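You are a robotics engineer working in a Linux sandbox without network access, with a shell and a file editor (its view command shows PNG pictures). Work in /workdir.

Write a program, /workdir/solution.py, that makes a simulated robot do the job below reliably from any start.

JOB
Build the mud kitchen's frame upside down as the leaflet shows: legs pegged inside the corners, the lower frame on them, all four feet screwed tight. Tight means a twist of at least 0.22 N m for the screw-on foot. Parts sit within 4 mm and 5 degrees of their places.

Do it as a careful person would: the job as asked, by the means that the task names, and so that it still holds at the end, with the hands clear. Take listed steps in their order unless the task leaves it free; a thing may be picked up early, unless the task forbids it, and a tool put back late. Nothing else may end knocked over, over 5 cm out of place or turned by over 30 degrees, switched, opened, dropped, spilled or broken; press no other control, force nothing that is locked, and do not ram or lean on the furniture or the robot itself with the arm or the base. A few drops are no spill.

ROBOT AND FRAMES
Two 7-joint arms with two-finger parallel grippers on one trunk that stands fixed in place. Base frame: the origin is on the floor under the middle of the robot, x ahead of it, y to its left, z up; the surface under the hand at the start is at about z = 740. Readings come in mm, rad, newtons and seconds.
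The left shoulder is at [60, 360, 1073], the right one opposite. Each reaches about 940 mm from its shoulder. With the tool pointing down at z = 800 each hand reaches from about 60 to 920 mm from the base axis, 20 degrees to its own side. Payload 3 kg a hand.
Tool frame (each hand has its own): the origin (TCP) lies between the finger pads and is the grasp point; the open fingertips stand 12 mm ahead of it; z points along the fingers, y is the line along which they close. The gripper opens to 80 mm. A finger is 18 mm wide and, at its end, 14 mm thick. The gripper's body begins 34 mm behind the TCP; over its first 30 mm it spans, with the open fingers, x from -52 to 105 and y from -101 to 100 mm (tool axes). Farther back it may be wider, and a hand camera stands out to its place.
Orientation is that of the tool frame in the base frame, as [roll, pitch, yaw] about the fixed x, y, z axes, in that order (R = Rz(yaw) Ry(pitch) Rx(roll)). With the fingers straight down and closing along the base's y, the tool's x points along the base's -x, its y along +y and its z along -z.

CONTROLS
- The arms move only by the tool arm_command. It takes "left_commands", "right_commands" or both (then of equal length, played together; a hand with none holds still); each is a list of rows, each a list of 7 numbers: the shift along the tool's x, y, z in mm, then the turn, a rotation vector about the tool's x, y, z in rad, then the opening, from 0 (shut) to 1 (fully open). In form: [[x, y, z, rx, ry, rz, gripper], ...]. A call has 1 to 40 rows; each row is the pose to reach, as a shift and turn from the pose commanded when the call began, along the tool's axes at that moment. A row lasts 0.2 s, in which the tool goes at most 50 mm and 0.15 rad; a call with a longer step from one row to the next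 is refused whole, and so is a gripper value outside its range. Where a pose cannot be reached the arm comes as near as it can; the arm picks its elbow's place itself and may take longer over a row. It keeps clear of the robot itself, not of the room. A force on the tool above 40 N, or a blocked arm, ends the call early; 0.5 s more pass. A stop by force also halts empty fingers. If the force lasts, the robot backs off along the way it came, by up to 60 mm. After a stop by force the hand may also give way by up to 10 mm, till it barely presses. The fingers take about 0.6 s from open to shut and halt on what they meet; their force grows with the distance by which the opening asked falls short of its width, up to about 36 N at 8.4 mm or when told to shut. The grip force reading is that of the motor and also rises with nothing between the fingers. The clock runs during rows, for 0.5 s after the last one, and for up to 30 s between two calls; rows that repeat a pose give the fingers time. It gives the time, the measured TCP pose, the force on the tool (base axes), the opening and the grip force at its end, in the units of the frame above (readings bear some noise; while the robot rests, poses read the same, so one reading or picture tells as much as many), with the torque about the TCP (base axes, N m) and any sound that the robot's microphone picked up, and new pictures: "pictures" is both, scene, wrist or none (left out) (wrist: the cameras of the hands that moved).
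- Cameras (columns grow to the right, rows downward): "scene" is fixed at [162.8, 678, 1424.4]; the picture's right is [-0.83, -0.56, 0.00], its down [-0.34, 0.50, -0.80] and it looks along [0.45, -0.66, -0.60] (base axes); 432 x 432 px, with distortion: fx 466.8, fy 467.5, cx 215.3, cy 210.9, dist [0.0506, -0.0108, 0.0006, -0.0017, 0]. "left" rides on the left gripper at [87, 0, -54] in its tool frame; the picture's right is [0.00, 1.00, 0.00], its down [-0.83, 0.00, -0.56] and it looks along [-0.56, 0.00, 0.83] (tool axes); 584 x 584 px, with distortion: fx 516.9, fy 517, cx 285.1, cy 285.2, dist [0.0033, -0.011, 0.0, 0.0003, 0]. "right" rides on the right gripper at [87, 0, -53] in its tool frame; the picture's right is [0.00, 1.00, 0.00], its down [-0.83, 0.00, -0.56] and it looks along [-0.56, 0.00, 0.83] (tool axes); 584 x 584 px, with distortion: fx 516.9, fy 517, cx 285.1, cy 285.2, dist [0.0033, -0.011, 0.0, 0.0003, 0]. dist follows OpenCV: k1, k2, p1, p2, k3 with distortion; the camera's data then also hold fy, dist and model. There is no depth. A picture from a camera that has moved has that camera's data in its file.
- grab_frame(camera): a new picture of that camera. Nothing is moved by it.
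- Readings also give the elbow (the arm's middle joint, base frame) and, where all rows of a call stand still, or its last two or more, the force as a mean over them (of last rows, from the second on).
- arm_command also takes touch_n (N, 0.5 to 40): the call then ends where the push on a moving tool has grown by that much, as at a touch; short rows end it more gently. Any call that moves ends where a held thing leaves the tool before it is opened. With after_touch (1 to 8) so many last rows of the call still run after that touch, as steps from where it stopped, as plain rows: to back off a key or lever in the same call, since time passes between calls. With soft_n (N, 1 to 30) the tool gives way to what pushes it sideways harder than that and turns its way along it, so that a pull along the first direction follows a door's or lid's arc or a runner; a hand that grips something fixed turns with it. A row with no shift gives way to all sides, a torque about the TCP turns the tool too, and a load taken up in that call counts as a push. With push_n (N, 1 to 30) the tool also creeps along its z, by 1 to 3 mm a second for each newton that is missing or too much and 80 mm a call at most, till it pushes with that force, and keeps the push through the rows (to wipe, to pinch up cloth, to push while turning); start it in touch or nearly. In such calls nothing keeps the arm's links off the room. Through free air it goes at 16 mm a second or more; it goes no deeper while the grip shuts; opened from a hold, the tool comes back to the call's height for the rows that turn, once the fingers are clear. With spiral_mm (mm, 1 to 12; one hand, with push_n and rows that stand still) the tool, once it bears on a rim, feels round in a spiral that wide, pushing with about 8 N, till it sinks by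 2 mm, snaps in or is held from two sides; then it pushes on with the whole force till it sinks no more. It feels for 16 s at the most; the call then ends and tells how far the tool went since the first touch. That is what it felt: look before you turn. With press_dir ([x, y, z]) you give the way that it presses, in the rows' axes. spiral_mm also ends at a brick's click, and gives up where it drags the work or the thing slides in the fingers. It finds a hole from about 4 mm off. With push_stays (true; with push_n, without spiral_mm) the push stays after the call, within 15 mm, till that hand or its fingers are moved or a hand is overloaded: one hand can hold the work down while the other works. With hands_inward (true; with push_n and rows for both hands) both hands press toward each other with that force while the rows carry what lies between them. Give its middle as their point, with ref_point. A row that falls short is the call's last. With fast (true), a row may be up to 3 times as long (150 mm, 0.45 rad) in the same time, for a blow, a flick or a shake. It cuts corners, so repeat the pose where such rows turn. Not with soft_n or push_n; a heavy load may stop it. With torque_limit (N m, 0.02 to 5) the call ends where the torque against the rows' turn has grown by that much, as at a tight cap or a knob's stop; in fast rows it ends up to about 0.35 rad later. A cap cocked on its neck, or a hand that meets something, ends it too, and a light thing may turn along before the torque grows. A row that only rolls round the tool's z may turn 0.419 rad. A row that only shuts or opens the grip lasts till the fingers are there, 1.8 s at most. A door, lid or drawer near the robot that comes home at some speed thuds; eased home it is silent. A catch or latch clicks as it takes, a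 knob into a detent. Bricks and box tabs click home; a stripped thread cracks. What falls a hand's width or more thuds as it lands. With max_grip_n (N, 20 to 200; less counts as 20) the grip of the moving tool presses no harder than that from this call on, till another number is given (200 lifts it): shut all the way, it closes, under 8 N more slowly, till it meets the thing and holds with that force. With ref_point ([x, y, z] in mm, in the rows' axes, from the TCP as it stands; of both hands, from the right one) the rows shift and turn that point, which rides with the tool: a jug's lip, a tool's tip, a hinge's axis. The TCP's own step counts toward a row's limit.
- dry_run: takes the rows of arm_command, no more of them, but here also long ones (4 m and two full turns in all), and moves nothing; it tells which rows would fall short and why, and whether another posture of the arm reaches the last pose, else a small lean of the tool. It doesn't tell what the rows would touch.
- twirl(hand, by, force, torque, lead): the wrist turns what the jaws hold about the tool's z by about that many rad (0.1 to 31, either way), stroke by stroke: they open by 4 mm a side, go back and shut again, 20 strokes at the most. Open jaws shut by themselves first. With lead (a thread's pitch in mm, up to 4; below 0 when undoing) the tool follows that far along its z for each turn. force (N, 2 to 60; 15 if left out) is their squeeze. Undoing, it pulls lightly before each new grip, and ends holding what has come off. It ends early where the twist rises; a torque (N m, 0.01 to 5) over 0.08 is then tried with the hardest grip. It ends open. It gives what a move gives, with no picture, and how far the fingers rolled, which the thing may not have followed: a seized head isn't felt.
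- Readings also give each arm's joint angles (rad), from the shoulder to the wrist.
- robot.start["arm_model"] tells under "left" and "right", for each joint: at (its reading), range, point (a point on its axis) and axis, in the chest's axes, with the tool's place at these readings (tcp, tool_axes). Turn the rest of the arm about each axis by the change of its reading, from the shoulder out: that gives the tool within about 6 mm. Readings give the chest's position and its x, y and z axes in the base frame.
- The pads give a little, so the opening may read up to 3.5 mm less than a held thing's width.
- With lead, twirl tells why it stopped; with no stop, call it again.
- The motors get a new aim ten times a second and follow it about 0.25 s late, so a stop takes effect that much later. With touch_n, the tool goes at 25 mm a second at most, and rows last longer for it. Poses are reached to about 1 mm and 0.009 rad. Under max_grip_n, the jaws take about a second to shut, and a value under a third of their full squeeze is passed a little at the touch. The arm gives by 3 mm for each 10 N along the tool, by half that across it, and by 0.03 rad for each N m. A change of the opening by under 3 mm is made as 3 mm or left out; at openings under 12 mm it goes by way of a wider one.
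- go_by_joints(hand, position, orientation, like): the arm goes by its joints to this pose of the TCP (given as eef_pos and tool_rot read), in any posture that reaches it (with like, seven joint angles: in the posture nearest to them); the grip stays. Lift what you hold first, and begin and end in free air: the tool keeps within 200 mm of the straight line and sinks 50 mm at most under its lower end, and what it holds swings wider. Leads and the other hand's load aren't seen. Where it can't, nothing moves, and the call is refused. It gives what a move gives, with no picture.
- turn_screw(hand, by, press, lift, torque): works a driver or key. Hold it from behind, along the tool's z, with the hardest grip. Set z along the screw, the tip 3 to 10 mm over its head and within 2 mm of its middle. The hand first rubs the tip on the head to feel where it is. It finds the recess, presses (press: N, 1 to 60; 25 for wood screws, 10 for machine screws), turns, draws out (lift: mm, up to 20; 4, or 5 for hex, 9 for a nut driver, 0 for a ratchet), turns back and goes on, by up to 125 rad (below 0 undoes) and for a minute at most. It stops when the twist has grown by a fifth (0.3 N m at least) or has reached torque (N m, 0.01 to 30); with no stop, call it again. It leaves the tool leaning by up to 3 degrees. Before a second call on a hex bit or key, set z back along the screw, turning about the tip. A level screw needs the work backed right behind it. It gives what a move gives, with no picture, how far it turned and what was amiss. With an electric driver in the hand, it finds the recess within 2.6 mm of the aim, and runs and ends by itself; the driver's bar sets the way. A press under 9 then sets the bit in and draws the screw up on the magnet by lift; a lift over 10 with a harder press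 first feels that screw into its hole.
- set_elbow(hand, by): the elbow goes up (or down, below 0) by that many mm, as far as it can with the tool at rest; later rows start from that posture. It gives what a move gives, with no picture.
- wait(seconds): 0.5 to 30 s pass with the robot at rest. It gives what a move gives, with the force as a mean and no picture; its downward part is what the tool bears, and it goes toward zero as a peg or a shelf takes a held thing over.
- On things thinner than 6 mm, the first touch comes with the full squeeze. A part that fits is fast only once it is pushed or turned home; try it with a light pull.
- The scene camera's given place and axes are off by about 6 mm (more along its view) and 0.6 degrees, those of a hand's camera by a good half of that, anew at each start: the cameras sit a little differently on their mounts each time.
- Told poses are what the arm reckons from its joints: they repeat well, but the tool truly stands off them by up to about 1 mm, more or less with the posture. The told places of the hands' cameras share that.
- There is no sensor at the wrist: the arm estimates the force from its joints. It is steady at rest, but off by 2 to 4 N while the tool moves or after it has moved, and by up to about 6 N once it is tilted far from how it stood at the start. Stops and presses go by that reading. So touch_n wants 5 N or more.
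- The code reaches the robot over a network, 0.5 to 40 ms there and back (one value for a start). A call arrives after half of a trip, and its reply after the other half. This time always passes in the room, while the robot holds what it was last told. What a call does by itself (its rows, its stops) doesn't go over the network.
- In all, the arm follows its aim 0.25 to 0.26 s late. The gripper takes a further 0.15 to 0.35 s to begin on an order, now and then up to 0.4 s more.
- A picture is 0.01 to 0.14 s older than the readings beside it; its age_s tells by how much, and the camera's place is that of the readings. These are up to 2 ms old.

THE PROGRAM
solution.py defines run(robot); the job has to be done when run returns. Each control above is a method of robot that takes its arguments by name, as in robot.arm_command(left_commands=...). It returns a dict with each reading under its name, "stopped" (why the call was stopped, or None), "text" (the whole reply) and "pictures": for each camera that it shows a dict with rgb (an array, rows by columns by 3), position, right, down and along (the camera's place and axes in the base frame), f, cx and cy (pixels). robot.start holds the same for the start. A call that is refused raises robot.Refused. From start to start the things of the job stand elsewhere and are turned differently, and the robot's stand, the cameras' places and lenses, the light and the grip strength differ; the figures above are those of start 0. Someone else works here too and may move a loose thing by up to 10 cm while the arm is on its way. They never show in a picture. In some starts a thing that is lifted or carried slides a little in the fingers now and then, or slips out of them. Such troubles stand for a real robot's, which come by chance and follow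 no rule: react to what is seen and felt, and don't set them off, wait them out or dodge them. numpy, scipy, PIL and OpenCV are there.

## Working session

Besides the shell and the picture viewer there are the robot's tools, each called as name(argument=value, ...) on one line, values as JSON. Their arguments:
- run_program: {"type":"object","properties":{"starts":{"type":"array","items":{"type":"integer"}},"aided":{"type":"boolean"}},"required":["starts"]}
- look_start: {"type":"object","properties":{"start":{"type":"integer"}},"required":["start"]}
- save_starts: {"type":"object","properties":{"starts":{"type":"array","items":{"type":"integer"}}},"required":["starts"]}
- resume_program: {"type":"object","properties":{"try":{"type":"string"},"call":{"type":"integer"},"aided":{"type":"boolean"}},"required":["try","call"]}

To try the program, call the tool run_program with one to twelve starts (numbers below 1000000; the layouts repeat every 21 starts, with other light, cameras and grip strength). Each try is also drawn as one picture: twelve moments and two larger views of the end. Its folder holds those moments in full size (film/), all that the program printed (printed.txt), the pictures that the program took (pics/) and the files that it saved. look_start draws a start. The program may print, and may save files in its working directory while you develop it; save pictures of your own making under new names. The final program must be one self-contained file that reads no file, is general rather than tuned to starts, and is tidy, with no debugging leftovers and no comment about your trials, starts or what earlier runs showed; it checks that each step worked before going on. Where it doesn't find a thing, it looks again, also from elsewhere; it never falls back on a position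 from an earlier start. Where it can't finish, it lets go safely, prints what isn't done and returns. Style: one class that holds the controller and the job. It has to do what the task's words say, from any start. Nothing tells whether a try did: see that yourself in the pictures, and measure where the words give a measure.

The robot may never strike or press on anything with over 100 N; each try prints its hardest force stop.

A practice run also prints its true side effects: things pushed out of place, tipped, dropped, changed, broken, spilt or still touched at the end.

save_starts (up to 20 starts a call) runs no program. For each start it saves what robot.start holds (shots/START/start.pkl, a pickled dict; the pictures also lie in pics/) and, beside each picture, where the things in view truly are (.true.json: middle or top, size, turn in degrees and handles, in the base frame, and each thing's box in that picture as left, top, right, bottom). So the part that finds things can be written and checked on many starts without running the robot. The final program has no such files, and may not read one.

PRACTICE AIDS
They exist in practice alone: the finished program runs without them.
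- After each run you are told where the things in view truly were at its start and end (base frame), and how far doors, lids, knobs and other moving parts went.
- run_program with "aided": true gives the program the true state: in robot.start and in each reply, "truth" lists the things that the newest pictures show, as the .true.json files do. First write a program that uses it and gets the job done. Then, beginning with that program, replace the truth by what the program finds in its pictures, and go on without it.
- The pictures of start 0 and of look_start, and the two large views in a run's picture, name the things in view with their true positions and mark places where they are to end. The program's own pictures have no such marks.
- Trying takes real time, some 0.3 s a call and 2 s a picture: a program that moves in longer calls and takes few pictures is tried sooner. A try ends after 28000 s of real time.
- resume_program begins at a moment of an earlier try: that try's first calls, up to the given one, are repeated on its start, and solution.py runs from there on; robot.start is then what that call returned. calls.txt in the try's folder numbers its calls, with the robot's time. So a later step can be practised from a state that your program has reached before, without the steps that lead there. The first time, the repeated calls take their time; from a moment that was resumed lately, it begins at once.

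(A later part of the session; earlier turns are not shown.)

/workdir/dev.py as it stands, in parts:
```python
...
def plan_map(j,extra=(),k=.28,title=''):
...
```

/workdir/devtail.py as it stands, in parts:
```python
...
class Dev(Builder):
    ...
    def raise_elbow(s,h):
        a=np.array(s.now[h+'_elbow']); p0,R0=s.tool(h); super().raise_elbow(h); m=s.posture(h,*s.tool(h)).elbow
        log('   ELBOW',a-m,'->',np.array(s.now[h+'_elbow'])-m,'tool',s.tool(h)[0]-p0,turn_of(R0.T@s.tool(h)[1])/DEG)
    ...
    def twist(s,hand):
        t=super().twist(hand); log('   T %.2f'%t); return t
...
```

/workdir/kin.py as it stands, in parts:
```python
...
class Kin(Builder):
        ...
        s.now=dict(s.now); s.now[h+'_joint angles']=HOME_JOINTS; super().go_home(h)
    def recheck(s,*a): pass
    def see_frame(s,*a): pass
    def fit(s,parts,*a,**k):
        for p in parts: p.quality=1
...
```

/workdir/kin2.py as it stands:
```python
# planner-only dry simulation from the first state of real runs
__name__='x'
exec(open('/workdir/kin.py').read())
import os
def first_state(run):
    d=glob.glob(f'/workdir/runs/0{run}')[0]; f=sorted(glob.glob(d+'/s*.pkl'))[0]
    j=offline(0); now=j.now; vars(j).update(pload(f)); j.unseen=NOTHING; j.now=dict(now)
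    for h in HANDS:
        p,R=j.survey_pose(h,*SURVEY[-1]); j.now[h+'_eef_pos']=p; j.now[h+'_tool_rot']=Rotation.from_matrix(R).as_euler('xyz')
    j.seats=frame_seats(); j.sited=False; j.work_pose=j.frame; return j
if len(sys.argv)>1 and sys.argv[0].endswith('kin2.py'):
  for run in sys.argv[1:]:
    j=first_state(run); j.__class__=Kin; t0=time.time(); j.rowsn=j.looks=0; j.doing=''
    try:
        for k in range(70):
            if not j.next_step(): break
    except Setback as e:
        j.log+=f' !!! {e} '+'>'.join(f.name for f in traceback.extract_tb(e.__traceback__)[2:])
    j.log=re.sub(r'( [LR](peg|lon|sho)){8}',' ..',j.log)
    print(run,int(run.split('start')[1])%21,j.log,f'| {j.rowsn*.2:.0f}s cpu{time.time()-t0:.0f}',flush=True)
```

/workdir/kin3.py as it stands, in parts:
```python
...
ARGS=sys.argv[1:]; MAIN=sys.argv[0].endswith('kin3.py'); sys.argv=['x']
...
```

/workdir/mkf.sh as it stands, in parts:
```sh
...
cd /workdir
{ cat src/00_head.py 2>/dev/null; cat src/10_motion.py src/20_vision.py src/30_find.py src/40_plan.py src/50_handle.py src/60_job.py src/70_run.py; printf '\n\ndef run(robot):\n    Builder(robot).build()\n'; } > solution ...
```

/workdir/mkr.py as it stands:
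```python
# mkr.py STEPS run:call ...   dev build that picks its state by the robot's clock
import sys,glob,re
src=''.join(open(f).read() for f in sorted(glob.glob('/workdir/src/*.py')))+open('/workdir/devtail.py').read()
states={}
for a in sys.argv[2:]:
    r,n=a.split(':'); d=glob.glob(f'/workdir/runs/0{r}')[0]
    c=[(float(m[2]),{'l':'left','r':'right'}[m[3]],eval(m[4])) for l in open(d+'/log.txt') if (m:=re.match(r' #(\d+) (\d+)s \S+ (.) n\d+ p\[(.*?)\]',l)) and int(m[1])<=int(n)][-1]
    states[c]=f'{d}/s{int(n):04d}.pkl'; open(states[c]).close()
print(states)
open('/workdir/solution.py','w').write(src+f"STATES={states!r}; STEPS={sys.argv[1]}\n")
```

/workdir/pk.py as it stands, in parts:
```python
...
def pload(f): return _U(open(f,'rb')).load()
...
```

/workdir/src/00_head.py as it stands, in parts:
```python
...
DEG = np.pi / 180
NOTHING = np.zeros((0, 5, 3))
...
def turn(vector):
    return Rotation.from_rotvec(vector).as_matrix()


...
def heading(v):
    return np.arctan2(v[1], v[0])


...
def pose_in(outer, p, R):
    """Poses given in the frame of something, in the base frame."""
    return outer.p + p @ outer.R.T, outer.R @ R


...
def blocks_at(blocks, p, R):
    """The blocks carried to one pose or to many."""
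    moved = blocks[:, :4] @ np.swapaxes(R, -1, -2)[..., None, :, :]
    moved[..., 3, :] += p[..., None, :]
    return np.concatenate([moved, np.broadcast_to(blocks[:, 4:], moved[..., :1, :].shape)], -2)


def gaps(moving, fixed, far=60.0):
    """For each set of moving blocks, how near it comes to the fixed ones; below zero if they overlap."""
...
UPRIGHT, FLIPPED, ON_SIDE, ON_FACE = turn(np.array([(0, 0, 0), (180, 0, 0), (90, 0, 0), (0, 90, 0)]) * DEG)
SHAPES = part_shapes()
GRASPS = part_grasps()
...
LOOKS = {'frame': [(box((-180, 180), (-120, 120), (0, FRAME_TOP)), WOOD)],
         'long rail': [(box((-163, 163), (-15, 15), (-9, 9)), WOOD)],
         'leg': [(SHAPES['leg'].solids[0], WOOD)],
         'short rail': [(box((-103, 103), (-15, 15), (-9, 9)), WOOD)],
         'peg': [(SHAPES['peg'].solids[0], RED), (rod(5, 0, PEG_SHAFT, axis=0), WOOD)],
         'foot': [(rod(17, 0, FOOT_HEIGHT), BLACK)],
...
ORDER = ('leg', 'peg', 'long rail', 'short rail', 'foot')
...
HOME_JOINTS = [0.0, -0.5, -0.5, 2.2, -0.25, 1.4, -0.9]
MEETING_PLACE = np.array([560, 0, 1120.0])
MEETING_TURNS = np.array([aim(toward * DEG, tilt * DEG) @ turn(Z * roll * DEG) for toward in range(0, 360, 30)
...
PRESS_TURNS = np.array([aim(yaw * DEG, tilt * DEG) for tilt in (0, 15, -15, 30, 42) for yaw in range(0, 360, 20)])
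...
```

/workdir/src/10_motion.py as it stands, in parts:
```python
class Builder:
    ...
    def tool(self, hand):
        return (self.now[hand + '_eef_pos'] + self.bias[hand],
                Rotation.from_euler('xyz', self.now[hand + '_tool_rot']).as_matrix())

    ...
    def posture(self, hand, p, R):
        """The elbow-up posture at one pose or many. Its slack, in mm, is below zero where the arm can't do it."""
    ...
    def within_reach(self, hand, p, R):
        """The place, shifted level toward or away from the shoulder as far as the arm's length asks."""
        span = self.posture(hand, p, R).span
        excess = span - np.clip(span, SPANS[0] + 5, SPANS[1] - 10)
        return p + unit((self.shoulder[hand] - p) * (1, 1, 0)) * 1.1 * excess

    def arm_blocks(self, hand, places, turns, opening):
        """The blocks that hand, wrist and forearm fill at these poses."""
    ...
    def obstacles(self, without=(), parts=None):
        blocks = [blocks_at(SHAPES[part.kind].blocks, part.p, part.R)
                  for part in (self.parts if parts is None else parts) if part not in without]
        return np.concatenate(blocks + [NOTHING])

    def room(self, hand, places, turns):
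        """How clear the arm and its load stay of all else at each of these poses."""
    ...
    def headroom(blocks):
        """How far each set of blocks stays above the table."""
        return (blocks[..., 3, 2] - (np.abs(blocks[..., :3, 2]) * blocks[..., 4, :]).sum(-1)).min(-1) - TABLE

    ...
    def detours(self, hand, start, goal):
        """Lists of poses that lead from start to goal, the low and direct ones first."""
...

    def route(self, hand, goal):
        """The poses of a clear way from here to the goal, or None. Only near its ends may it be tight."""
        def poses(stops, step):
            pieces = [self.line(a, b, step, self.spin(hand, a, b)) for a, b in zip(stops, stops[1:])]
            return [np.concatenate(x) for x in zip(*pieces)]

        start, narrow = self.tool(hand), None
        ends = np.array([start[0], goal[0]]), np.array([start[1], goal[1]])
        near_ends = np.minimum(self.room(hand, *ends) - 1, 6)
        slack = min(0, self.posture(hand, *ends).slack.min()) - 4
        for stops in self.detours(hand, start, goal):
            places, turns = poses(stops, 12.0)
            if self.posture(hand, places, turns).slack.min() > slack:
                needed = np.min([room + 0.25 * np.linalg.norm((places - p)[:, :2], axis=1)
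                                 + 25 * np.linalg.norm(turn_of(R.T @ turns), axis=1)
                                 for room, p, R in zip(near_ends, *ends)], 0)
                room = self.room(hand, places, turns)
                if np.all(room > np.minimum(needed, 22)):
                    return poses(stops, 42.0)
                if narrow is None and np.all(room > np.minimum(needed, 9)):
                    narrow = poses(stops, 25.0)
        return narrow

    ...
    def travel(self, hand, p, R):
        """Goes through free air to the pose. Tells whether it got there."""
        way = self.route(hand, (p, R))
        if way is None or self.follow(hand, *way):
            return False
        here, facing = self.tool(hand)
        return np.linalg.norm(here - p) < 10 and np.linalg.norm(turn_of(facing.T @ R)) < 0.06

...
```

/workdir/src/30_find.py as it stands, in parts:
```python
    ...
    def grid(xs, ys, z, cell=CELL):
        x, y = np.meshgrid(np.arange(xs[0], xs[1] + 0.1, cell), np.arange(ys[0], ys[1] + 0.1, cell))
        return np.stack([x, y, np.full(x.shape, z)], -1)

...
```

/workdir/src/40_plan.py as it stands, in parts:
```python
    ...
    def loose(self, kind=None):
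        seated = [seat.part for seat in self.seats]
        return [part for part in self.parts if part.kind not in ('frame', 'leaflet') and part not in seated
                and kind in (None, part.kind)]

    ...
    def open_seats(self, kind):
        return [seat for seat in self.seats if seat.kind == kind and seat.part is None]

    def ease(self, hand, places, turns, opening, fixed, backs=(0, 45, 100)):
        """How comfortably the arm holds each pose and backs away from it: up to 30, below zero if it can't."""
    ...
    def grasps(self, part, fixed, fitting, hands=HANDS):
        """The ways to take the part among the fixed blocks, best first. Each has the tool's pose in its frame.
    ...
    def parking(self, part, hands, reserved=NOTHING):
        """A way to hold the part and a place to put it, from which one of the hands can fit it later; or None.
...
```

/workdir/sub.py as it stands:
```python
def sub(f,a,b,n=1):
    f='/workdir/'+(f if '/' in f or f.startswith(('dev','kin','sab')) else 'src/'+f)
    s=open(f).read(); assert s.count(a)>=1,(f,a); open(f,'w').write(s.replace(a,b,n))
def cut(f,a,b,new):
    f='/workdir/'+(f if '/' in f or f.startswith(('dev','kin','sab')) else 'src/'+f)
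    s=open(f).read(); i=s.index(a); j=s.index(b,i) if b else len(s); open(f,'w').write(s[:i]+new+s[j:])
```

View /workdir/tmp/a.png

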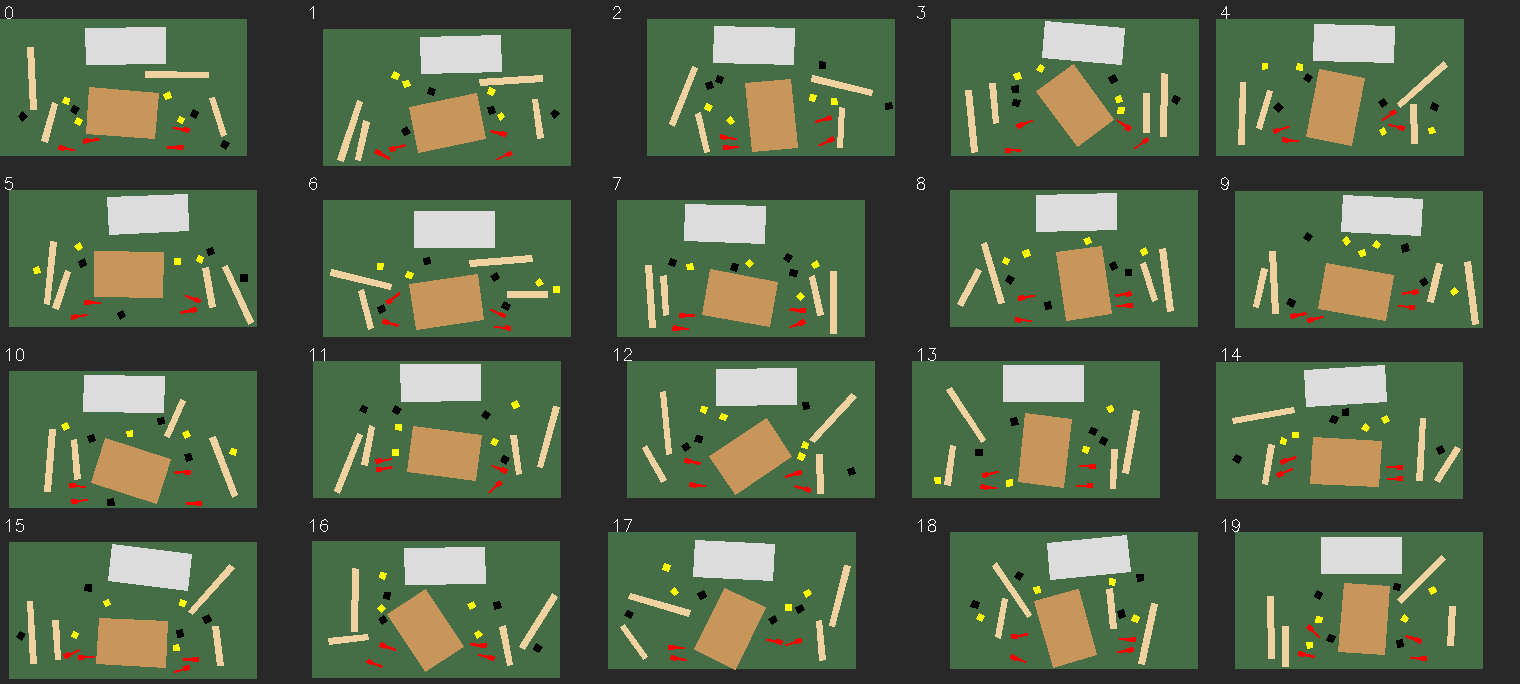

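```bash
cd /workdir && python3 - <<'E'
from sub import sub
sub('kin.py',"    def recheck(s,*a): pass\n","    def recheck(s,*a): pass\n    def raise_elbow(s,*a): pass\n")
E
cat > k3.sh <<'E'
# k3.sh OUT ids... : two workers
export OMP_NUM_THREADS=1 OPENBLAS_NUM_THREADS=1; out=$1; shift
echo "$@" | tr ' ' '\n' | xargs -P2 -n1 python3 /workdir/kin3.py > /workdir/tmp/$out 2>&1
E
timeout 560 sh k3.sh r1 49_start20 $(seq 0 19); cut -c1-420 tmp/r1
```

```text
0 22,6,6,5, Rpeg(55,-21>54,-27) Lleg(70,40>57,57) Lfoo/30(66,36>75,42) Lfra(64,11>62,6) Rleg Rleg Lleg Lleg .. Lfoo Rfoo Lfoo Rfoo | 340s cpu15
49_start20 6,8,10,8, Rfoo/30(84,-20>78,-63) Lleg(72,26>69,51) Lleg/75(92,11>84,51) Lfoo/15(84,21>81,27) Rleg(70,-29>48,-27) Rfoo(80,-33>81,-39) Lleg/15 Lleg Rleg Rleg .. Rfoo Lfoo Lfoo Rfoo | 371s cpu23
1 4,6,6,6, Lfoo/30(54,22>54,30) Lfoo(75,8>72,33) Rleg(62,-28>42,-18) Rfoo/30(65,-23>66,-33) Lleg Lleg Rleg Lleg .. Lfoo Rfoo Lfoo Rfoo | 363s cpu21
2 10,9,10,8, Lleg(60,11>51,36) Rpeg(51,13>51,18) Lfoo/30(78,22>72,48) Lfoo/30(81,17>75,42) Rleg(72,-32>66,-39) Rfoo/30(89,-38>66,-60) Lfra(62,-11>66,-4) Rleg Lleg/15 Rleg Lleg .. Lfoo Rfoo Lfoo Rfoo | 401s cpu26
3 6,6,8,9, Rpeg(49,-47>48,-42) Lfoo(69,20>69,24) Rleg(71,-34>63,-42) Rfoo(82,-31>60,-66) Rfra(68,-11>60,-8) Lleg/30 Lleg/15 Rleg Rleg .. Lfoo Rfoo Lfoo Rfoo | 362s cpu21
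4 5,6,6,8, Rfoo/15(69,-13>75,-21) Lleg/15(88,31>81,51) Lfoo/30(82,27>48,48) Lfra(67,12>66,10) Lleg/15 Lleg Rleg Rleg .. Lfoo Rfoo Rfoo Lfoo | 326s cpu22
5 5,6,4,6, Lleg/15(83,34>84,57) Lfoo/15(75,32>78,42) Lfra(69,7>66,6) Lleg/15 Rleg Rleg Lleg .. Rfoo Lfoo Rfoo Lfoo | 315s cpu19
6 4,7,6,6, Rfoo(67,-25>69,-30) Lfoo/15(76,10>57,36) Lpeg(55,29>54,27) Rfoo(52,-31>48,-39) Lleg Lleg Rleg Rleg .. Lfoo Lfoo Rfoo Rfoo | 328s cpu19
7 4,6,6,6, Rfoo(78,-20>75,-51) Rfoo/30(70,-22>72,-27) Lleg/15(75,1>72,-12) Lfoo/15(73,9>66,39) Rleg Lleg Rleg Rleg .. Lfoo Rfoo Lfoo Rfoo | 339s cpu23
9 2,4,4,5, Lfoo/30(89,27>81,33) Rfoo/15(83,-24>81,-30) Lleg/30 Rleg/30 Rleg/15 Rleg .. Lfoo Rfoo Lfoo Rfoo | 325s cpu13
8 8,9,8,8, Rleg/45(86,-17>81,6) Rfoo(53,4>51,18) Rpeg(45,18>45,27) Rfoo(70,-39>66,-42) Rfoo/15(73,-31>57,-45) Lfoo(51,18>48,18) Rfra(64,-15>62,-8) Rleg/30 Rleg Lleg Lleg .. Lfoo Lfoo Rfoo Rfoo | 354s cpu27
10 8,8,9,7, Lsho(61,35>60,60) Lfoo(72,27>54,42) Rfoo/15(82,-10>48,-27) Rleg(75,-23>81,-39) Rsho(83,-17>84,-24) Lfra(55,6>58,8) Rleg Lleg Lleg Rleg .. Rfoo Lfoo Rfoo Lfoo | 370s cpu26
11 7,9,9,10, Lfoo/15(88,44>81,51) Rfoo(61,-30>48,-45) Lleg(65,27>66,36) Lleg(78,26>72,57) Lfoo/15(87,27>81,33) Rleg(71,-25>75,-45) Rfoo/15(85,-21>81,-33) Rleg/30 Rleg Lleg Lleg .. Rfoo Lfoo Rfoo Lfoo | 364s cpu31
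12 7,7,7,7, Lfoo(72,27>78,33) Rleg(63,-26>69,-45) Rpeg(54,-24>48,-48) Rleg(69,-29>60,-45) Rfoo/30(90,-29>54,-27) Rfra(63,0>60,0) Lleg/15 Lleg/15 Rleg Rleg .. Lfoo Rfoo Lfoo Rfoo | 371s cpu25
13 6,5,5,9, Lfoo/30(81,21>75,51) Llon(85,47>81,60) Lfoo(65,40>66,45) Rfra(66,5>66,10) Rleg/30 Rleg Lleg Lleg .. Lfoo Rfoo Lfoo Rfoo | 330s cpu20
15 5,5,5,5, Rlon/15(83,-36>81,-36) Lfoo/30(84,29>81,39) Rfoo/30(60,-19>60,-24) Lpeg(49,39>42,48) Lpeg(47,31>42,33) Lleg Rleg Lleg Rleg .. Lfoo Lfoo Rfoo Rfoo | 344s cpu16
16 5,7,6,6, Lfoo/30(67,34>69,57) Lleg(73,34>78,57) Lfoo(80,32>75,66) Lfra(61,11>60,8) Lleg/30 Lleg Rleg Rleg .. Lfoo Rfoo Lfoo Rfoo | 346s cpu20
17 6,6,8,6, Rfoo(67,-12>63,-21) Lfoo(80,26>66,48) Lleg(82,40>81,30) Lleg/45(95,44>84,45) Rfra(62,11>60,12) Lleg/15 Rleg Lleg Rleg .. Lfoo Rfoo Lfoo Rfoo | 361s cpu21
14 23,25,26,25,25,26,25,25,26,26,27,25,27,26,27,27,25,27,27,25,26,28,28,29,26, Lfoo/15(82,13>72,54) Lfoo/30(86,7>45,-24) Rpeg(51,-20>51,-18) Rleg/30 Rleg/15 Lleg Lleg .. Lfoo Rfoo Lfoo Rfoo | 333s cpu84
18 10,10,10,10, Llon(83,23>51,33) Rsho(73,-30>72,-63) Rfoo/15(70,-35>57,-57) Llon(51,33>60,42) Rleg(68,-42>66,-57) Rfoo/30(89,-45>81,-45) Lleg/15(83,9>84,42) Lfoo/30(90,19>54,48) Lfra(63,-6>60,-6) Rleg/15 Lleg/15 Lleg Rleg .. Lfoo Rfoo Lfoo Rfoo | 420s cpu29
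19 16,11,17,16, Lleg(67,21>66,54) Lpeg(62,25>69,30) Rfoo/15(57,15>48,-21) Lfoo/15(80,21>81,36) Rfoo(55,-21>66,-33) Rleg(68,-24>60,-39) Rlon(88,-33>75,-36) Rleg(83,-39>78,-60) Rfra(67,-3>62,2) Rfoo/30(84,-20>48,18) Rleg Lleg Rleg Lleg .. Lfoo Rfoo Rfoo Lfoo | 408s cpu59
```

```bash
cd /workdir && python3 mkr.py 3 && mkdir -p tmp/frozen && (nohup nice -n 19 sh k3.sh r2 $(seq 20 219) >/dev/null 2>&1 &)
```

```text
{}
```

run_program(starts=[20,41], aided=true)

```text
start 20: the program ran to its end; ended at 1448 s after 887 calls; force stops 0; side effects: none; picture: runs/050_start20/film.png
truly, at the start (base frame, mm): upturned top frame middle [619.0, -43.0, 773.0], turned -110.0 degrees; pine leg middle [721.0, 259.0, 839.0], turned 109.0 degrees; red locking peg middle [479.0, 276.0, 751.0], turned -26.0 degrees; pine leg middle [621.0, -367.0, 839.0], turned -86.0 degrees; red locking peg middle [476.0, -362.0, 751.0], turned 20.0 degrees; pine leg middle [703.0, -291.0, 839.0], turned -71.0 degrees; red locking peg middle [548.0, -353.0, 751.0], turned -8.0 degrees; pine leg middle [918.0, 105.0, 839.0], turned -150.0 degrees; red locking peg middle [533.0, 231.0, 751.0], turned -11.0 degrees; long lower rail middle [614.0, 450.0, 749.0], turned 155.0 degrees; short lower rail middle [654.0, 320.0, 749.0], turned -5.0 degrees; long lower rail middle [592.0, -571.0, 749.0], turned 12.0 degrees; short lower rail middle [612.0, -454.0, 749.0], turned 3.0 degrees; screw-on foot middle [843.0, 205.0, 750.0], turned -55.0 degrees; screw-on foot middle [836.0, -202.0, 750.0], turned -110.0 degrees; screw-on foot middle [801.0, -326.0, 750.0], turned -128.0 degrees
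truly, at the end (base frame, mm): upturned top frame middle [618.0, -33.0, 773.0], turned -112.0 degrees; pine leg middle [591.0, 138.0, 850.0], turned 66.0 degrees; red locking peg middle [597.0, 155.0, 780.0], turned 150.0 degrees; pine leg middle [646.0, -204.0, 850.0], turned -113.0 degrees; red locking peg middle [475.0, -155.0, 780.0], turned 151.0 degrees; pine leg middle [481.0, -138.0, 850.0], turned -113.0 degrees; red locking peg middle [640.0, -220.0, 780.0], turned 150.0 degrees; pine leg middle [755.0, 73.0, 850.0], turned 66.0 degrees; red locking peg middle [761.0, 90.0, 780.0], turned 150.0 degrees; long lower rail middle [537.0, 0.0, 929.0], turned 69.0 degrees; short lower rail middle [673.0, 106.0, 929.0], turned 158.0 degrees; long lower rail middle [700.0, -66.0, 929.0], turned 69.0 degrees; short lower rail middle [564.0, -171.0, 929.0], turned -22.0 degrees; screw-on foot middle [646.0, -204.0, 948.0], turned 100.0 degrees
setback: the leg isn't between the fingers as it should be
setback: the leg isn't between the fingers as it should be
setback: the short rail isn't between the fingers as it should be
done
seated 16 clock 1448 real 2251

start 41: the program ran to its end; ended at 1216 s after 750 calls; force stops 0; side effects: none; picture: runs/050_start41/film.png
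truly, at the start (base frame, mm): upturned top frame middle [619.0, -43.0, 773.0], turned -110.0 degrees; pine leg middle [721.0, 259.0, 839.0], turned 109.0 degrees; red locking peg middle [479.0, 276.0, 751.0], turned -26.0 degrees; pine leg middle [620.0, -367.0, 839.0], turned -86.0 degrees; red locking peg middle [476.0, -362.0, 751.0], turned 20.0 degrees; pine leg middle [703.0, -292.0, 839.0], turned -71.0 degrees; red locking peg middle [548.0, -353.0, 751.0], turned -8.0 degrees; pine leg middle [918.0, 104.0, 839.0], turned -150.0 degrees; red locking peg middle [533.0, 231.0, 751.0], turned -11.0 degrees; long lower rail middle [614.0, 449.0, 749.0], turned 155.0 degrees; short lower rail middle [655.0, 320.0, 749.0], turned -5.0 degrees; long lower rail middle [591.0, -572.0, 749.0], turned 12.0 degrees; short lower rail middle [612.0, -454.0, 749.0], turned 3.0 degrees; screw-on foot middle [843.0, 204.0, 750.0], turned -55.0 degrees; screw-on foot middle [836.0, -202.0, 750.0], turned -110.0 degrees; screw-on foot middle [801.0, -327.0, 750.0], turned -128.0 degrees
truly, at the end (base frame, mm): upturned top frame middle [621.0, -43.0, 773.0], turned -111.0 degrees; pine leg middle [590.0, 127.0, 849.0], turned 68.0 degrees; red locking peg middle [596.0, 144.0, 780.0], turned 151.0 degrees; pine leg middle [651.0, -213.0, 850.0], turned -113.0 degrees; red locking peg middle [479.0, -168.0, 780.0], turned -11.0 degrees; pine leg middle [486.0, -151.0, 850.0], turned -112.0 degrees; red locking peg middle [645.0, -230.0, 780.0], turned 152.0 degrees; pine leg middle [756.0, 65.0, 849.0], turned 67.0 degrees; red locking peg middle [763.0, 82.0, 780.0], turned -12.0 degrees; long lower rail middle [537.0, -13.0, 929.0], turned 70.0 degrees; short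 lower rail middle [672.0, 95.0, 929.0], turned 159.0 degrees; long lower rail middle [703.0, -75.0, 929.0], turned 70.0 degrees; short lower rail middle [568.0, -183.0, 929.0], turned -20.0 degrees; screw-on foot middle [756.0, 65.0, 948.0], turned -20.0 degrees; screw-on foot middle [486.0, -151.0, 948.0], turned 176.0 degrees; screw-on foot middle [651.0, -213.0, 948.0], turned 91.0 degrees
done
seated 16 clock 1216 real 2192
```

```bash
cd /workdir; grep -A22 "PICK leg left \[91" runs/050_start41/log.txt | cut -c1-220; grep -h "SETBACK\|STOP" runs/050_start20/log.txt | grep -v "changed by as much\|twist at" | cut -c1-250; wc -l tmp/r2; grep '!!!\|Error' tmp/r2 | cut -c1-520
```

```text
PICK leg left [917.88 105.31 739.92] tilt 75 ease 9
 #85 157s go<hover l n20 p[860.1, 202.1, 905.9] F[0.8, -2.4, 2.7] w49.8 q[-0.7  1.4  1.2  1.4  0.5  0.3 -1.9]    
 #86 160s raise_elbow<raise_elbow l n0 p[860.1, 201.6, 905.8] F[-1.0, -1.4, 2.4] w49.8 q[-0.   0.9  0.1  1.4  1.7  0.9 -2.3] {'by': 200}   
   ELBOW [ -4.78 153.13 -95.49] -> [ 1.12 15.13 -0.49] tool [ 0.  -0.5 -0.1] [ 0.06 -0.   -0.03]
 #87 look l hover<pick<pick
    fit leg [918.32 103.2  739.93] d[ 0.44 -2.11  0.01] r[-0.01  0.01  0.37] q0.92 n83
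 #88 161s go<pick l n2 p[898.3, 137.5, 909.9] F[-1.7, -1.6, 2.2] w49.8 q[ 0.1  1.1  0.1  1.1  1.7  0.8 -2.1]    
 #89 162s pick<pick l n2 p[907.2, 120.8, 905.2] F[-0.1, -2.4, 3.3] w49.8 q[ 0.1  1.2  0.1  1.   1.6  0.8 -2.1]    
 #90 164s pick<pick l n3 p[918.9, 103.2, 899.4] F[0.4, -2.4, 2.2] w49.8 q[ 0.2  1.3  0.1  0.8  1.6  0.8 -2. ] {'touch_n': 12}   
 #91 165s set_jaws<pick l n1 p[918.8, 103.3, 899.1] F[0.1, -2.4, 2.2] w30.0 q[ 0.2  1.3  0.1  0.8  1.6  0.8 -2. ] {'max_grip_n': 200}   
 #92 166s pick<pick l n3 p[918.8, 103.2, 931.3] F[-0.7, -3.0, 0.6] w30.0 q[ 0.2  1.2  0.1  0.9  1.6  0.8 -2. ]    
 #93 look l check_load<pick<pick
    fit leg [919.63 102.49 772.88] d[ 1.27 -0.64  0.75] r[ 0.05  0.23 -0.02] q1.00 n34
    fit leg [919.93 102.05 772.12] d[ 1.57 -1.08 -0.01] r[-0.17  0.08 -0.05] q1.00 n34
 #94 175s go<bring l n40 p[838.8, 511.1, 931.1] F[0.5, -1.7, 1.7] w30.0 q[-0.4  1.  -0.1  1.2  1.5  1.4 -2.1]    
 #95 176s go<bring l n1 p[838.6, 509.8, 928.8] F[0.0, -2.5, 0.3] w30.0 q[-0.4  1.  -0.1  1.2  1.5  1.4 -2.1]    
 #96 look l check_load<bring<relocate
    fit leg [839.28 508.04 770.72] d[ 0.04 -0.57  0.33] r[-0.2  -0.1   0.03] q1.00 n34
    fit leg [839.37 507.86 770.37] d[ 0.13 -0.74 -0.01] r[-0.29 -0.15  0.02] q1.00 n34
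PUT [840. 510. 740.]
 #97 178s put_down<put_down l n8 p[838.8, 511.7, 899.1] F[0.6, -2.2, 6.3] w30.0 q[-0.4  1.1 -0.1  1.1  1.5  1.4 -2.2] {'touch_n': 10}   
 #98 180s set_jaws<draw_off l n1 p[839.1, 511.2, 897.2] F[0.4, -1.2, 2.8] w50.0 q[-0.4  1.1 -0.1  1.1  1.5  1.3 -2.2]    
 #99 181s draw_off<let_go l n3 p[811.4, 557.3, 912.1] F[0.8, -2.6, 2.3] w50.0 q[-0.4  1.  -0.1  1.2  1.4  1.4 -2.2]    
 #195 308s pick<pick r n3 p[621.0, -366.7, 939.7] F[1.0, 1.1, -1.2] w6.9 q[ 0.2  0.2 -0.2  2.2  0.1  0.8 -0.1]   STOP row 3 (right hand): the held thing left the tool; the commanded pose is now the measured one 
SETBACK 195 the leg isn't between the fingers as it should be fit_next>pick>pick>check_load>check_grip
 #238 387s pick<pick r n3 p[621.4, -364.4, 940.3] F[0.4, 0.7, -1.6] w7.3 q[-0.   0.2  0.   2.2 -0.   0.8 -0.1]   STOP row 3 (right hand): the held thing left the tool; the commanded pose is now the measured one 
SETBACK 238 the leg isn't between the fingers as it should be fit_next>pick>pick>check_load>check_grip
SETBACK 513 the short rail isn't between the fingers as it should be fit_next>pick>pick>check_grip
144 tmp/r2
36 4,5,8,7, Rfoo/15(69,-27>69,-33) Lfoo(80,19>54,30) Lleg(75,37>78,57) Lfoo(84,32>69,60) Rleg !!! the right hand didn't get through fit_next>fit_leg>bring>go>go | 53s cpu24
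49 6,6,6,5, Rpeg(57,10>45,27) Lfoo(55,21>57,42) Lfoo/15(80,14>81,24) Rfra(65,-22>60,-6) Rleg/15 Lleg/15 !!! the left hand didn't get through fit_next>fit_leg>bring>go>go | 71s cpu24
88 23,23,4,108, Lfoo/30(72,10>57,21) Rfoo(47,-37>57,-48) Rfra(58,-16>60,-16) Rleg Lleg Rleg Lleg .. Lfoo Rfoo Rfoo Rfoo !!! the right hand didn't get through fit_next>fit_foot>bring>go>go | 311s cpu21
125 7,7,7,7, Lleg(61,20>75,39) Lfoo(56,25>54,33) Rfoo(65,-29>78,-42) Lfoo(77,15>63,33) Rfoo/15(71,-23>69,-45) Rfra(57,2>60,0) Rleg !!! the right hand didn't get through fit_next>fit_leg>bring>go>go | 72s cpu35
147 24,24,24,25,25,26,26,27,26,31,27,27,27,27,33,33,27,27,34,29,28,33,35,28,28, Rleg/45(88,-1>69,21) Lfoo/15(87,36>81,51) Rfra(72,-5>64,-2) Lleg Rleg Lleg Rleg Rpeg Rpeg Lpeg Lpeg Llon !!! no long rail can be taken fit_next | 202s cpu118
160 19,18,37,18, Lfoo/15(55,9>75,27) Rleg/45(90,-7>60,-30) Rleg/15(85,-43>69,-60) Rfoo/15(88,-49>63,-54) Rfoo/30(85,-30>60,-63) Rfra(72,-6>64,-4) Lfoo/15(85,17>81,33) Rleg Rleg !!! no leg can be taken fit_next | 112s cpu33
```

```bash
cd /workdir && cat > tmp/d23.py <<'E'
exec(open('/workdir/kin3.py').read())
def failed(a):
    j=first_state('49_start20'); vars(j).update(pload(f'/workdir/tmp/fail{a}.pkl')); j.__class__=Kin; return j
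def why(j):
    hand,p,R=j.goal; s=j.tool(hand); ends=np.array([s[0],p]),np.array([s[1],R])
    po=j.posture(hand,*ends); print(' ',hand,'from',s[0],'to',p,'tilt',np.degrees(np.arccos(-ends[1][:,2,2])),'slack',po.slack,'twist',po.twist,'span',po.span,'room',j.room(hand,*ends))
    for q in j.parts:
        if q is not j.held[hand]:
            mv=j.arm_blocks(hand,*ends,30); ld=blocks_at(SHAPES[j.held[hand].kind].blocks,ends[0]+ends[1]@j.held[hand].in_hand[0],ends[1]@j.held[hand].in_hand[1]) if j.held[hand] else mv
            g=gaps(mv,j.obstacles(parts=[q])); g2=gaps(ld,j.obstacles(parts=[q]))
            if min(g.min(),g2.min())<22: print('    near',q.kind,q.p,g,g2)
if ARGS and ARGS[0]!='-':
    ims=[]
    for a in ARGS:
        j=failed(a); print(a); ims.append(plan_map(j,k=.3,title=a))
        if 'get through' in j.log: why(j)
        else: print([(p.kind,p.p[:2].round().tolist(),round(np.degrees(heading(p.R[:,0])))) for p in j.loose() if j.open_seats(p.kind) and p.kind==[k for k in ORDER if j.open_seats(k)][0]])
    grid(ims,'/workdir/tmp/a.png',3)
E
python3 tmp/d23.py 36 49 88 125 147 160
```

```text
36
  right from [ 843.25 -278.94  937.95] to [716.36 -89.55 993.84] tilt [ 0.05 16.94] slack [  8.22 113.03] twist [ 0.77 -1.3 ] span [703.18 598.37] room [17.68 22.  ]
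    near frame [630.8   10.51 739.88] [60. 60.] [60. 22.]
    near leg [ 805.15 -241.03  739.95] [26.35 60.  ] [17.68 60.  ]
49
  left from [823.25   6.72 937.32] to [657.96 120.23 992.07] tilt [14.97 29.49] slack [  1.49 114.07] twist [-0.52 -0.4 ] span [709.91 469.17] room [22.52 22.  ]
88
  right from [ 388.3  -326.76  785.7 ] to [ 443.88 -284.05  985.18] tilt [ 0. nan] slack [ 4.77 75.82] twist [-0.03 -2.81] span [254.77 325.82] room [20.7 22. ]
    near frame [ 600. -160.  740.] [20.7 60. ] [42.39 60.  ]
125
  right from [ 828.72 -272.3   938.05] to [ 659.04 -117.39  993.95] tilt [ 0.06 16.97] slack [ 22.11 162.2 ] twist [ 0.92 -1.04] span [689.29 549.2 ] room [15.98 22.  ]
    near leg [ 776.38 -267.91  740.04] [15.98 60.  ] [17.43 60.  ]
147
[('long rail', [936.0, -355.0], 92)]
160
[('leg', [959.0, 288.0], 14), ('leg', [948.0, 186.0], -49)]/workdir/tmp/d23.py:6: RuntimeWarning: invalid value encountered in arccos
  po=j.posture(hand,*ends); print(' ',hand,'from',s[0],'to',p,'tilt',np.degrees(np.arccos(-ends[1][:,2,2])),'slack',po.slack,'twist',po.twist,'span',po.span,'room',j.room(hand,*ends))
```

View /workdir/tmp/a.png

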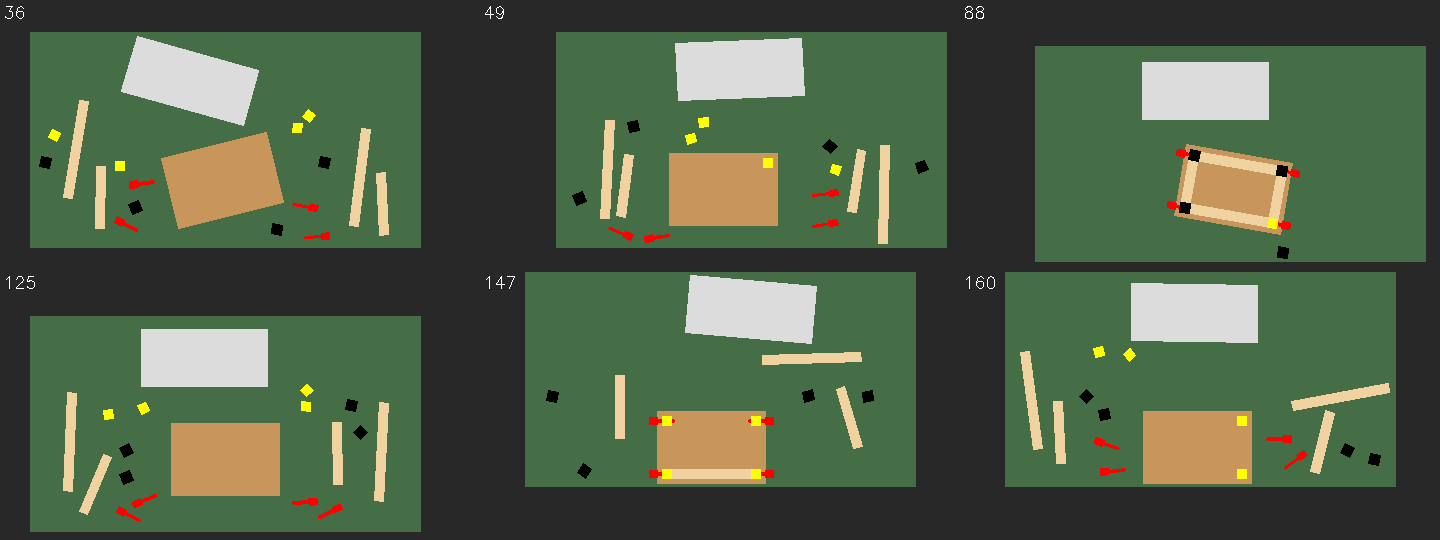

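```bash
cd /workdir && cat > tmp/d24.py <<'E'
import sys; sys.argv=['x','-']
exec(open('/workdir/tmp/d23.py').read())
j=failed(160); T=GRASPS['leg']
for leg in j.loose('leg'):
    for name,fixed in (('all',j.obstacles([leg])),('none',NOTHING)):
        w=j.grasps(leg,fixed,False); print(leg.p,name,len(w),[(x.hand[0],round(x.p[2]),round(np.degrees(np.arccos(-x.R[2,2]))),round(x.ease),round(x.twist,1)) for x in w[:8]])
    pl,tu=pose_in(leg,T.p,T.R); po=j.posture('left',pl,tu); o=np.argsort(po.span)[:8]
    print('  best span',po.span[o],po.slack[o],po.twist[o],np.degrees(np.arccos(-tu[o,2,2])),pl[o,2])
    print('  parking',j.parking(leg,['left']) is not None, j.parking(leg,None) is not None)
j=failed(147); r=j.loose('long rail')[0]
corners=pose_in(r,LOOKS[r.kind][0][0].corners,UPRIGHT)[0]; sizes=np.ptp(LOOKS[r.kind][0][0].corners,axis=0)
reach=r.R[:,0]*(sizes.max()/2-20); points=np.r_[corners.mean(0)[:2],corners[:,2].max()]+np.outer((0,.5,-.5,1,-1),reach)
turns=np.tile(PRESS_TURNS,(5,1,1)); places=np.repeat(points,len(PRESS_TURNS),0)-12*turns[:,:,2]+9*np.abs(turns[:,2,:1])*Z
po=j.posture('right',places,turns); o=np.argsort(po.span)[:8]; print(po.span[o],po.slack[o],j.ease('right',places,turns,0,j.obstacles([r]))[o],np.degrees(np.arccos(-turns[o,2,2])))
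E
python3 tmp/d24.py; wc -l tmp/r2; grep '!!!\|Error' tmp/r2 | cut -c1-520 | tail -n +7
```

```text
[959.24 288.02 739.83] all 0 []
[959.24 288.02 739.83] none 10 [('l', 160, 45, 8, np.float64(-0.5)), ('l', 160, 45, 8, np.float64(2.6)), ('l', 160, 60, 18, np.float64(-0.8)), ('l', 160, 60, 18, np.float64(2.3)), ('l', 135, 60, 13, np.float64(-0.9)), ('l', 160, 75, 14, np.float64(-1.5)), ('l', 160, 75, 14, np.float64(1.7)), ('l', 135, 60, 13, np.float64(2.3))]
  best span [693.57 693.57 693.83 693.83 694.32 694.32 697.01 697.01] [-62.62  17.83  17.57  17.57  14.47  14.47  14.39 -73.1 ] [-2.17  0.98  2.29 -0.85 -1.46  1.68  0.63  3.77] [ 90.04  90.04  60.04  60.04  75.04  75.04 105.04 105.04] [899.83 899.83 899.83 899.83 899.83 899.83 899.83 899.83]
  parking False False
[947.97 186.2  739.94] all 0 []
[947.97 186.2  739.94] none 5 [('l', 160, 75, 7, np.float64(1.5)), ('l', 160, 75, 7, np.float64(-1.6)), ('l', 160, 60, 3, np.float64(1.2)), ('l', 135, 75, 2, np.float64(1.5)), ('l', 135, 75, 2, np.float64(-1.6))]
  best span [704.75 704.75 707.56 707.56 708.83 708.83 709.63 709.63] [ 6.65  6.65  3.84  3.84  2.57 -7.7   1.77  1.77] [ 1.51 -1.64 -1.32  1.82  1.16 -1.98 -1.64  1.51] [75.07 75.07 90.07 90.07 60.07 60.07 75.07 75.07] [899.94 899.94 899.94 899.94 899.94 899.94 874.94 874.94]
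  parking False False
[695.14 696.48 698.17 698.6  698.88 699.69 701.64 702.37] [16.26 14.92 13.23 12.8  12.52 11.71  9.76  9.03] [ -43.    -55.    -43.    -19.41  -19.41  -19.25  -19.25 -111.  ] [42. 42. 42. 42. 42. 42. 42. 42.]
147 tmp/r2
```

```bash
cd /workdir && cat >> tmp/d24.py <<'E'
for i in o:
    b=j.arm_blocks('right',places[i,None],turns[i,None],0)
    print(places[i],np.degrees(heading(turns[i,:,2])).round(),'cam z %.1f'%turns[i,2,0],'head',j.headroom(b[:,4:]),[(q.kind,gaps(b,j.obstacles(parts=[q]))[0].round()) for q in j.parts if q is not r and gaps(b,j.obstacles(parts=[q]))[0]<10])
E
python3 tmp/d24.py | tail -8; ps aux | grep kin3 | grep -v grep | cut -c1-150; wc -l tmp/r2
```

```text
[ 928.27 -354.51  773.02] 0.0 cam z -0.7 head [-3.2] [('foot', np.float64(-20.0))]
[ 926.11 -283.04  772.94] 0.0 cam z -0.7 head [-3.28] [('frame', np.float64(-16.0)), ('peg', np.float64(2.0)), ('leg', np.float64(-27.0)), ('leg', np.float64(2.0))]
[ 926.59 -285.79  772.94] 20.0 cam z -0.7 head [-3.28] [('leg', np.float64(-15.0)), ('foot', np.float64(-20.0))]
[ 928.75 -357.26  773.02] 20.0 cam z -0.7 head [-3.2] []
[ 928.75 -351.77  773.02] -20.0 cam z -0.7 head [-3.2] [('peg', np.float64(-0.0)), ('leg', np.float64(9.0)), ('foot', np.float64(-8.0))]
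[ 930.42 -425.98  773.1 ] 0.0 cam z -0.7 head [-3.12] [('short rail', np.float64(-7.0))]
[ 930.91 -423.23  773.1 ] -20.0 cam z -0.7 head [-3.12] [('foot', np.float64(-1.0))]
[ 926.59 -280.3   772.94] -20.0 cam z -0.7 head [-3.28] [('frame', np.float64(-33.0)), ('peg', np.float64(-16.0)), ('long rail', np.float64(-12.0)), ('leg', np.float64(-55.0)), ('leg', np.float64(-16.0))]
agent    14107  0.0  0.0   3528  2408 ?        SN   00:58   0:00 xargs -P2 -n1 python3 /workdir/kin3.py
148 tmp/r2
```

```bash
cd /workdir && sleep 560; wc -l tmp/r2; grep '!!!\|Error' tmp/r2 | cut -c1-520 | tail -n +7
```

```text
188 tmp/r2
```

```bash
cd /workdir && while pgrep -f kin3.py >/dev/null; do sleep 5; done; wc -l tmp/r2; grep '!!!\|Error' tmp/r2 | cut -c1-520 | tail -n +7; grep -c "slack" tmp/r2; grep -o "\[slack[^]]*\][^]]*\]" tmp/r2 | head; grep -o "leg/[67][05]" tmp/r2 | sort | uniq -c
```

```text
200 tmp/r2
217 1,4,5,4, Lfoo/15 [slack -22 foot [484. 292. 869.] -2.0 hover] [slack -4 foot [482. 295. 832.] -1.9 pick](49,29>48,48) Rleg/15 !!! the right hand didn't get through fit_next>fit_leg>bring>go>go | 20s cpu14
1
[slack -22 foot [484. 292. 869.] -2.0 hover]
[slack -4 foot [482. 295. 832.] -1.9 pick]
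```

```bash
cd /workdir && python3 - <<'E'
from sub import sub
sub('10_motion.py','''    def route(self, hand, goal):
        """The poses of a clear way from here to the goal, or None. Only near its ends may it be tight."""
''','''    def sidesteps(self, hand, start, goal):
        """Detours that first step aside from the start, or come to the goal from aside."""
        for by, end in itertools.product(SIDESTEPS, (start, goal)):
            p, R = self.within_reach(hand, end[0] + by, end[1]), end[1]
            if self.posture(hand, p, R).slack > 0 and self.room(hand, p[None], R[None])[0] > 15:
                if end is start:
                    yield from ([start, *stops] for stops in self.detours(hand, (p, R), goal))
                else:
                    yield from ([*stops, goal] for stops in self.detours(hand, start, (p, R)))

    def route(self, hand, goal, choices):
        """The poses of a clear way from here to the goal, or None. Only near its ends may it be tight."""
''')
sub('10_motion.py',"for stops in self.detours(hand, start, goal):\n            places","for stops in choices(hand, start, goal):\n            places")
sub('10_motion.py',"way = self.route(hand, (p, R))","way = self.route(hand, (p, R), self.detours) or self.route(hand, (p, R), self.sidesteps)")
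sub('00_head.py',"MEETING_PLACE =","SIDESTEPS = [turn(Z * to * DEG) @ X * length for length in (55, 120) for to in range(0, 360, 45)]\nMEETING_PLACE =")
E
grep -n "route(" src/*.py devtail.py kin*.py; timeout 570 sh k3.sh r3 36 49 88 125 217; cut -c1-420 tmp/r3
```

```text
src/10_motion.py:203:    def route(self, hand, goal, choices):
src/10_motion.py:235:        way = self.route(hand, (p, R), self.detours) or self.route(hand, (p, R), self.sidesteps)
36 4,5,8,7, Rfoo/15(69,-27>69,-33) Lfoo(80,19>54,30) Lleg(75,37>78,57) Lfoo(84,32>69,60) Rleg Rleg Lleg Lleg .. Lfoo Rfoo Lfoo Rfoo | 338s cpu27
49 6,6,6,5, Rpeg(57,10>45,27) Lfoo(55,21>57,42) Lfoo/15(80,14>81,24) Rfra(65,-22>60,-6) Rleg/15 Lleg/15 Rleg/15 Rleg .. Lfoo Rfoo Lfoo Rfoo | 348s cpu30
88 23,23,4,108, Lfoo/30(72,10>57,21) Rfoo(47,-37>57,-48) Rfra(58,-16>60,-16) Rleg Lleg Rleg Lleg .. Lfoo Rfoo Rfoo Rfoo | 323s cpu19
217 1,4,5,4, Lfoo/15 [slack -22 foot [484. 292. 869.] -2.0 hover] [slack -4 foot [482. 295. 832.] -1.9 pick](49,29>48,48) Rleg/15 Lleg Rleg Lleg .. Lfoo Rfoo Lfoo Rfoo | 320s cpu14
125 7,7,7,7, Lleg(61,20>75,39) Lfoo(56,25>54,33) Rfoo(65,-29>78,-42) Lfoo(77,15>63,33) Rfoo/15(71,-23>69,-45) Rfra(57,2>60,0) Rleg Rleg Lleg Lleg .. Lfoo Rfoo Lfoo Rfoo | 361s cpu38
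```

```bash
cd /workdir && cat mkf.sh && ./mkf.sh && wc -l solution.py && awk 'length>120' solution.py | head && python3 -c "import solution; print('ok')" && grep -n "open(\|pickle\|truth\|\.save\|imwrite" solution.py | head -20
```

```text
#!/bin/sh
# the final build
cd /workdir
{ cat src/00_head.py 2>/dev/null; cat src/10_motion.py src/20_vision.py src/30_find.py src/40_plan.py src/50_handle.py src/60_job.py src/70_run.py; printf '\n\ndef run(robot):\n    Builder(robot).build()\n'; } > solution.py
2080 solution.py
ok
```

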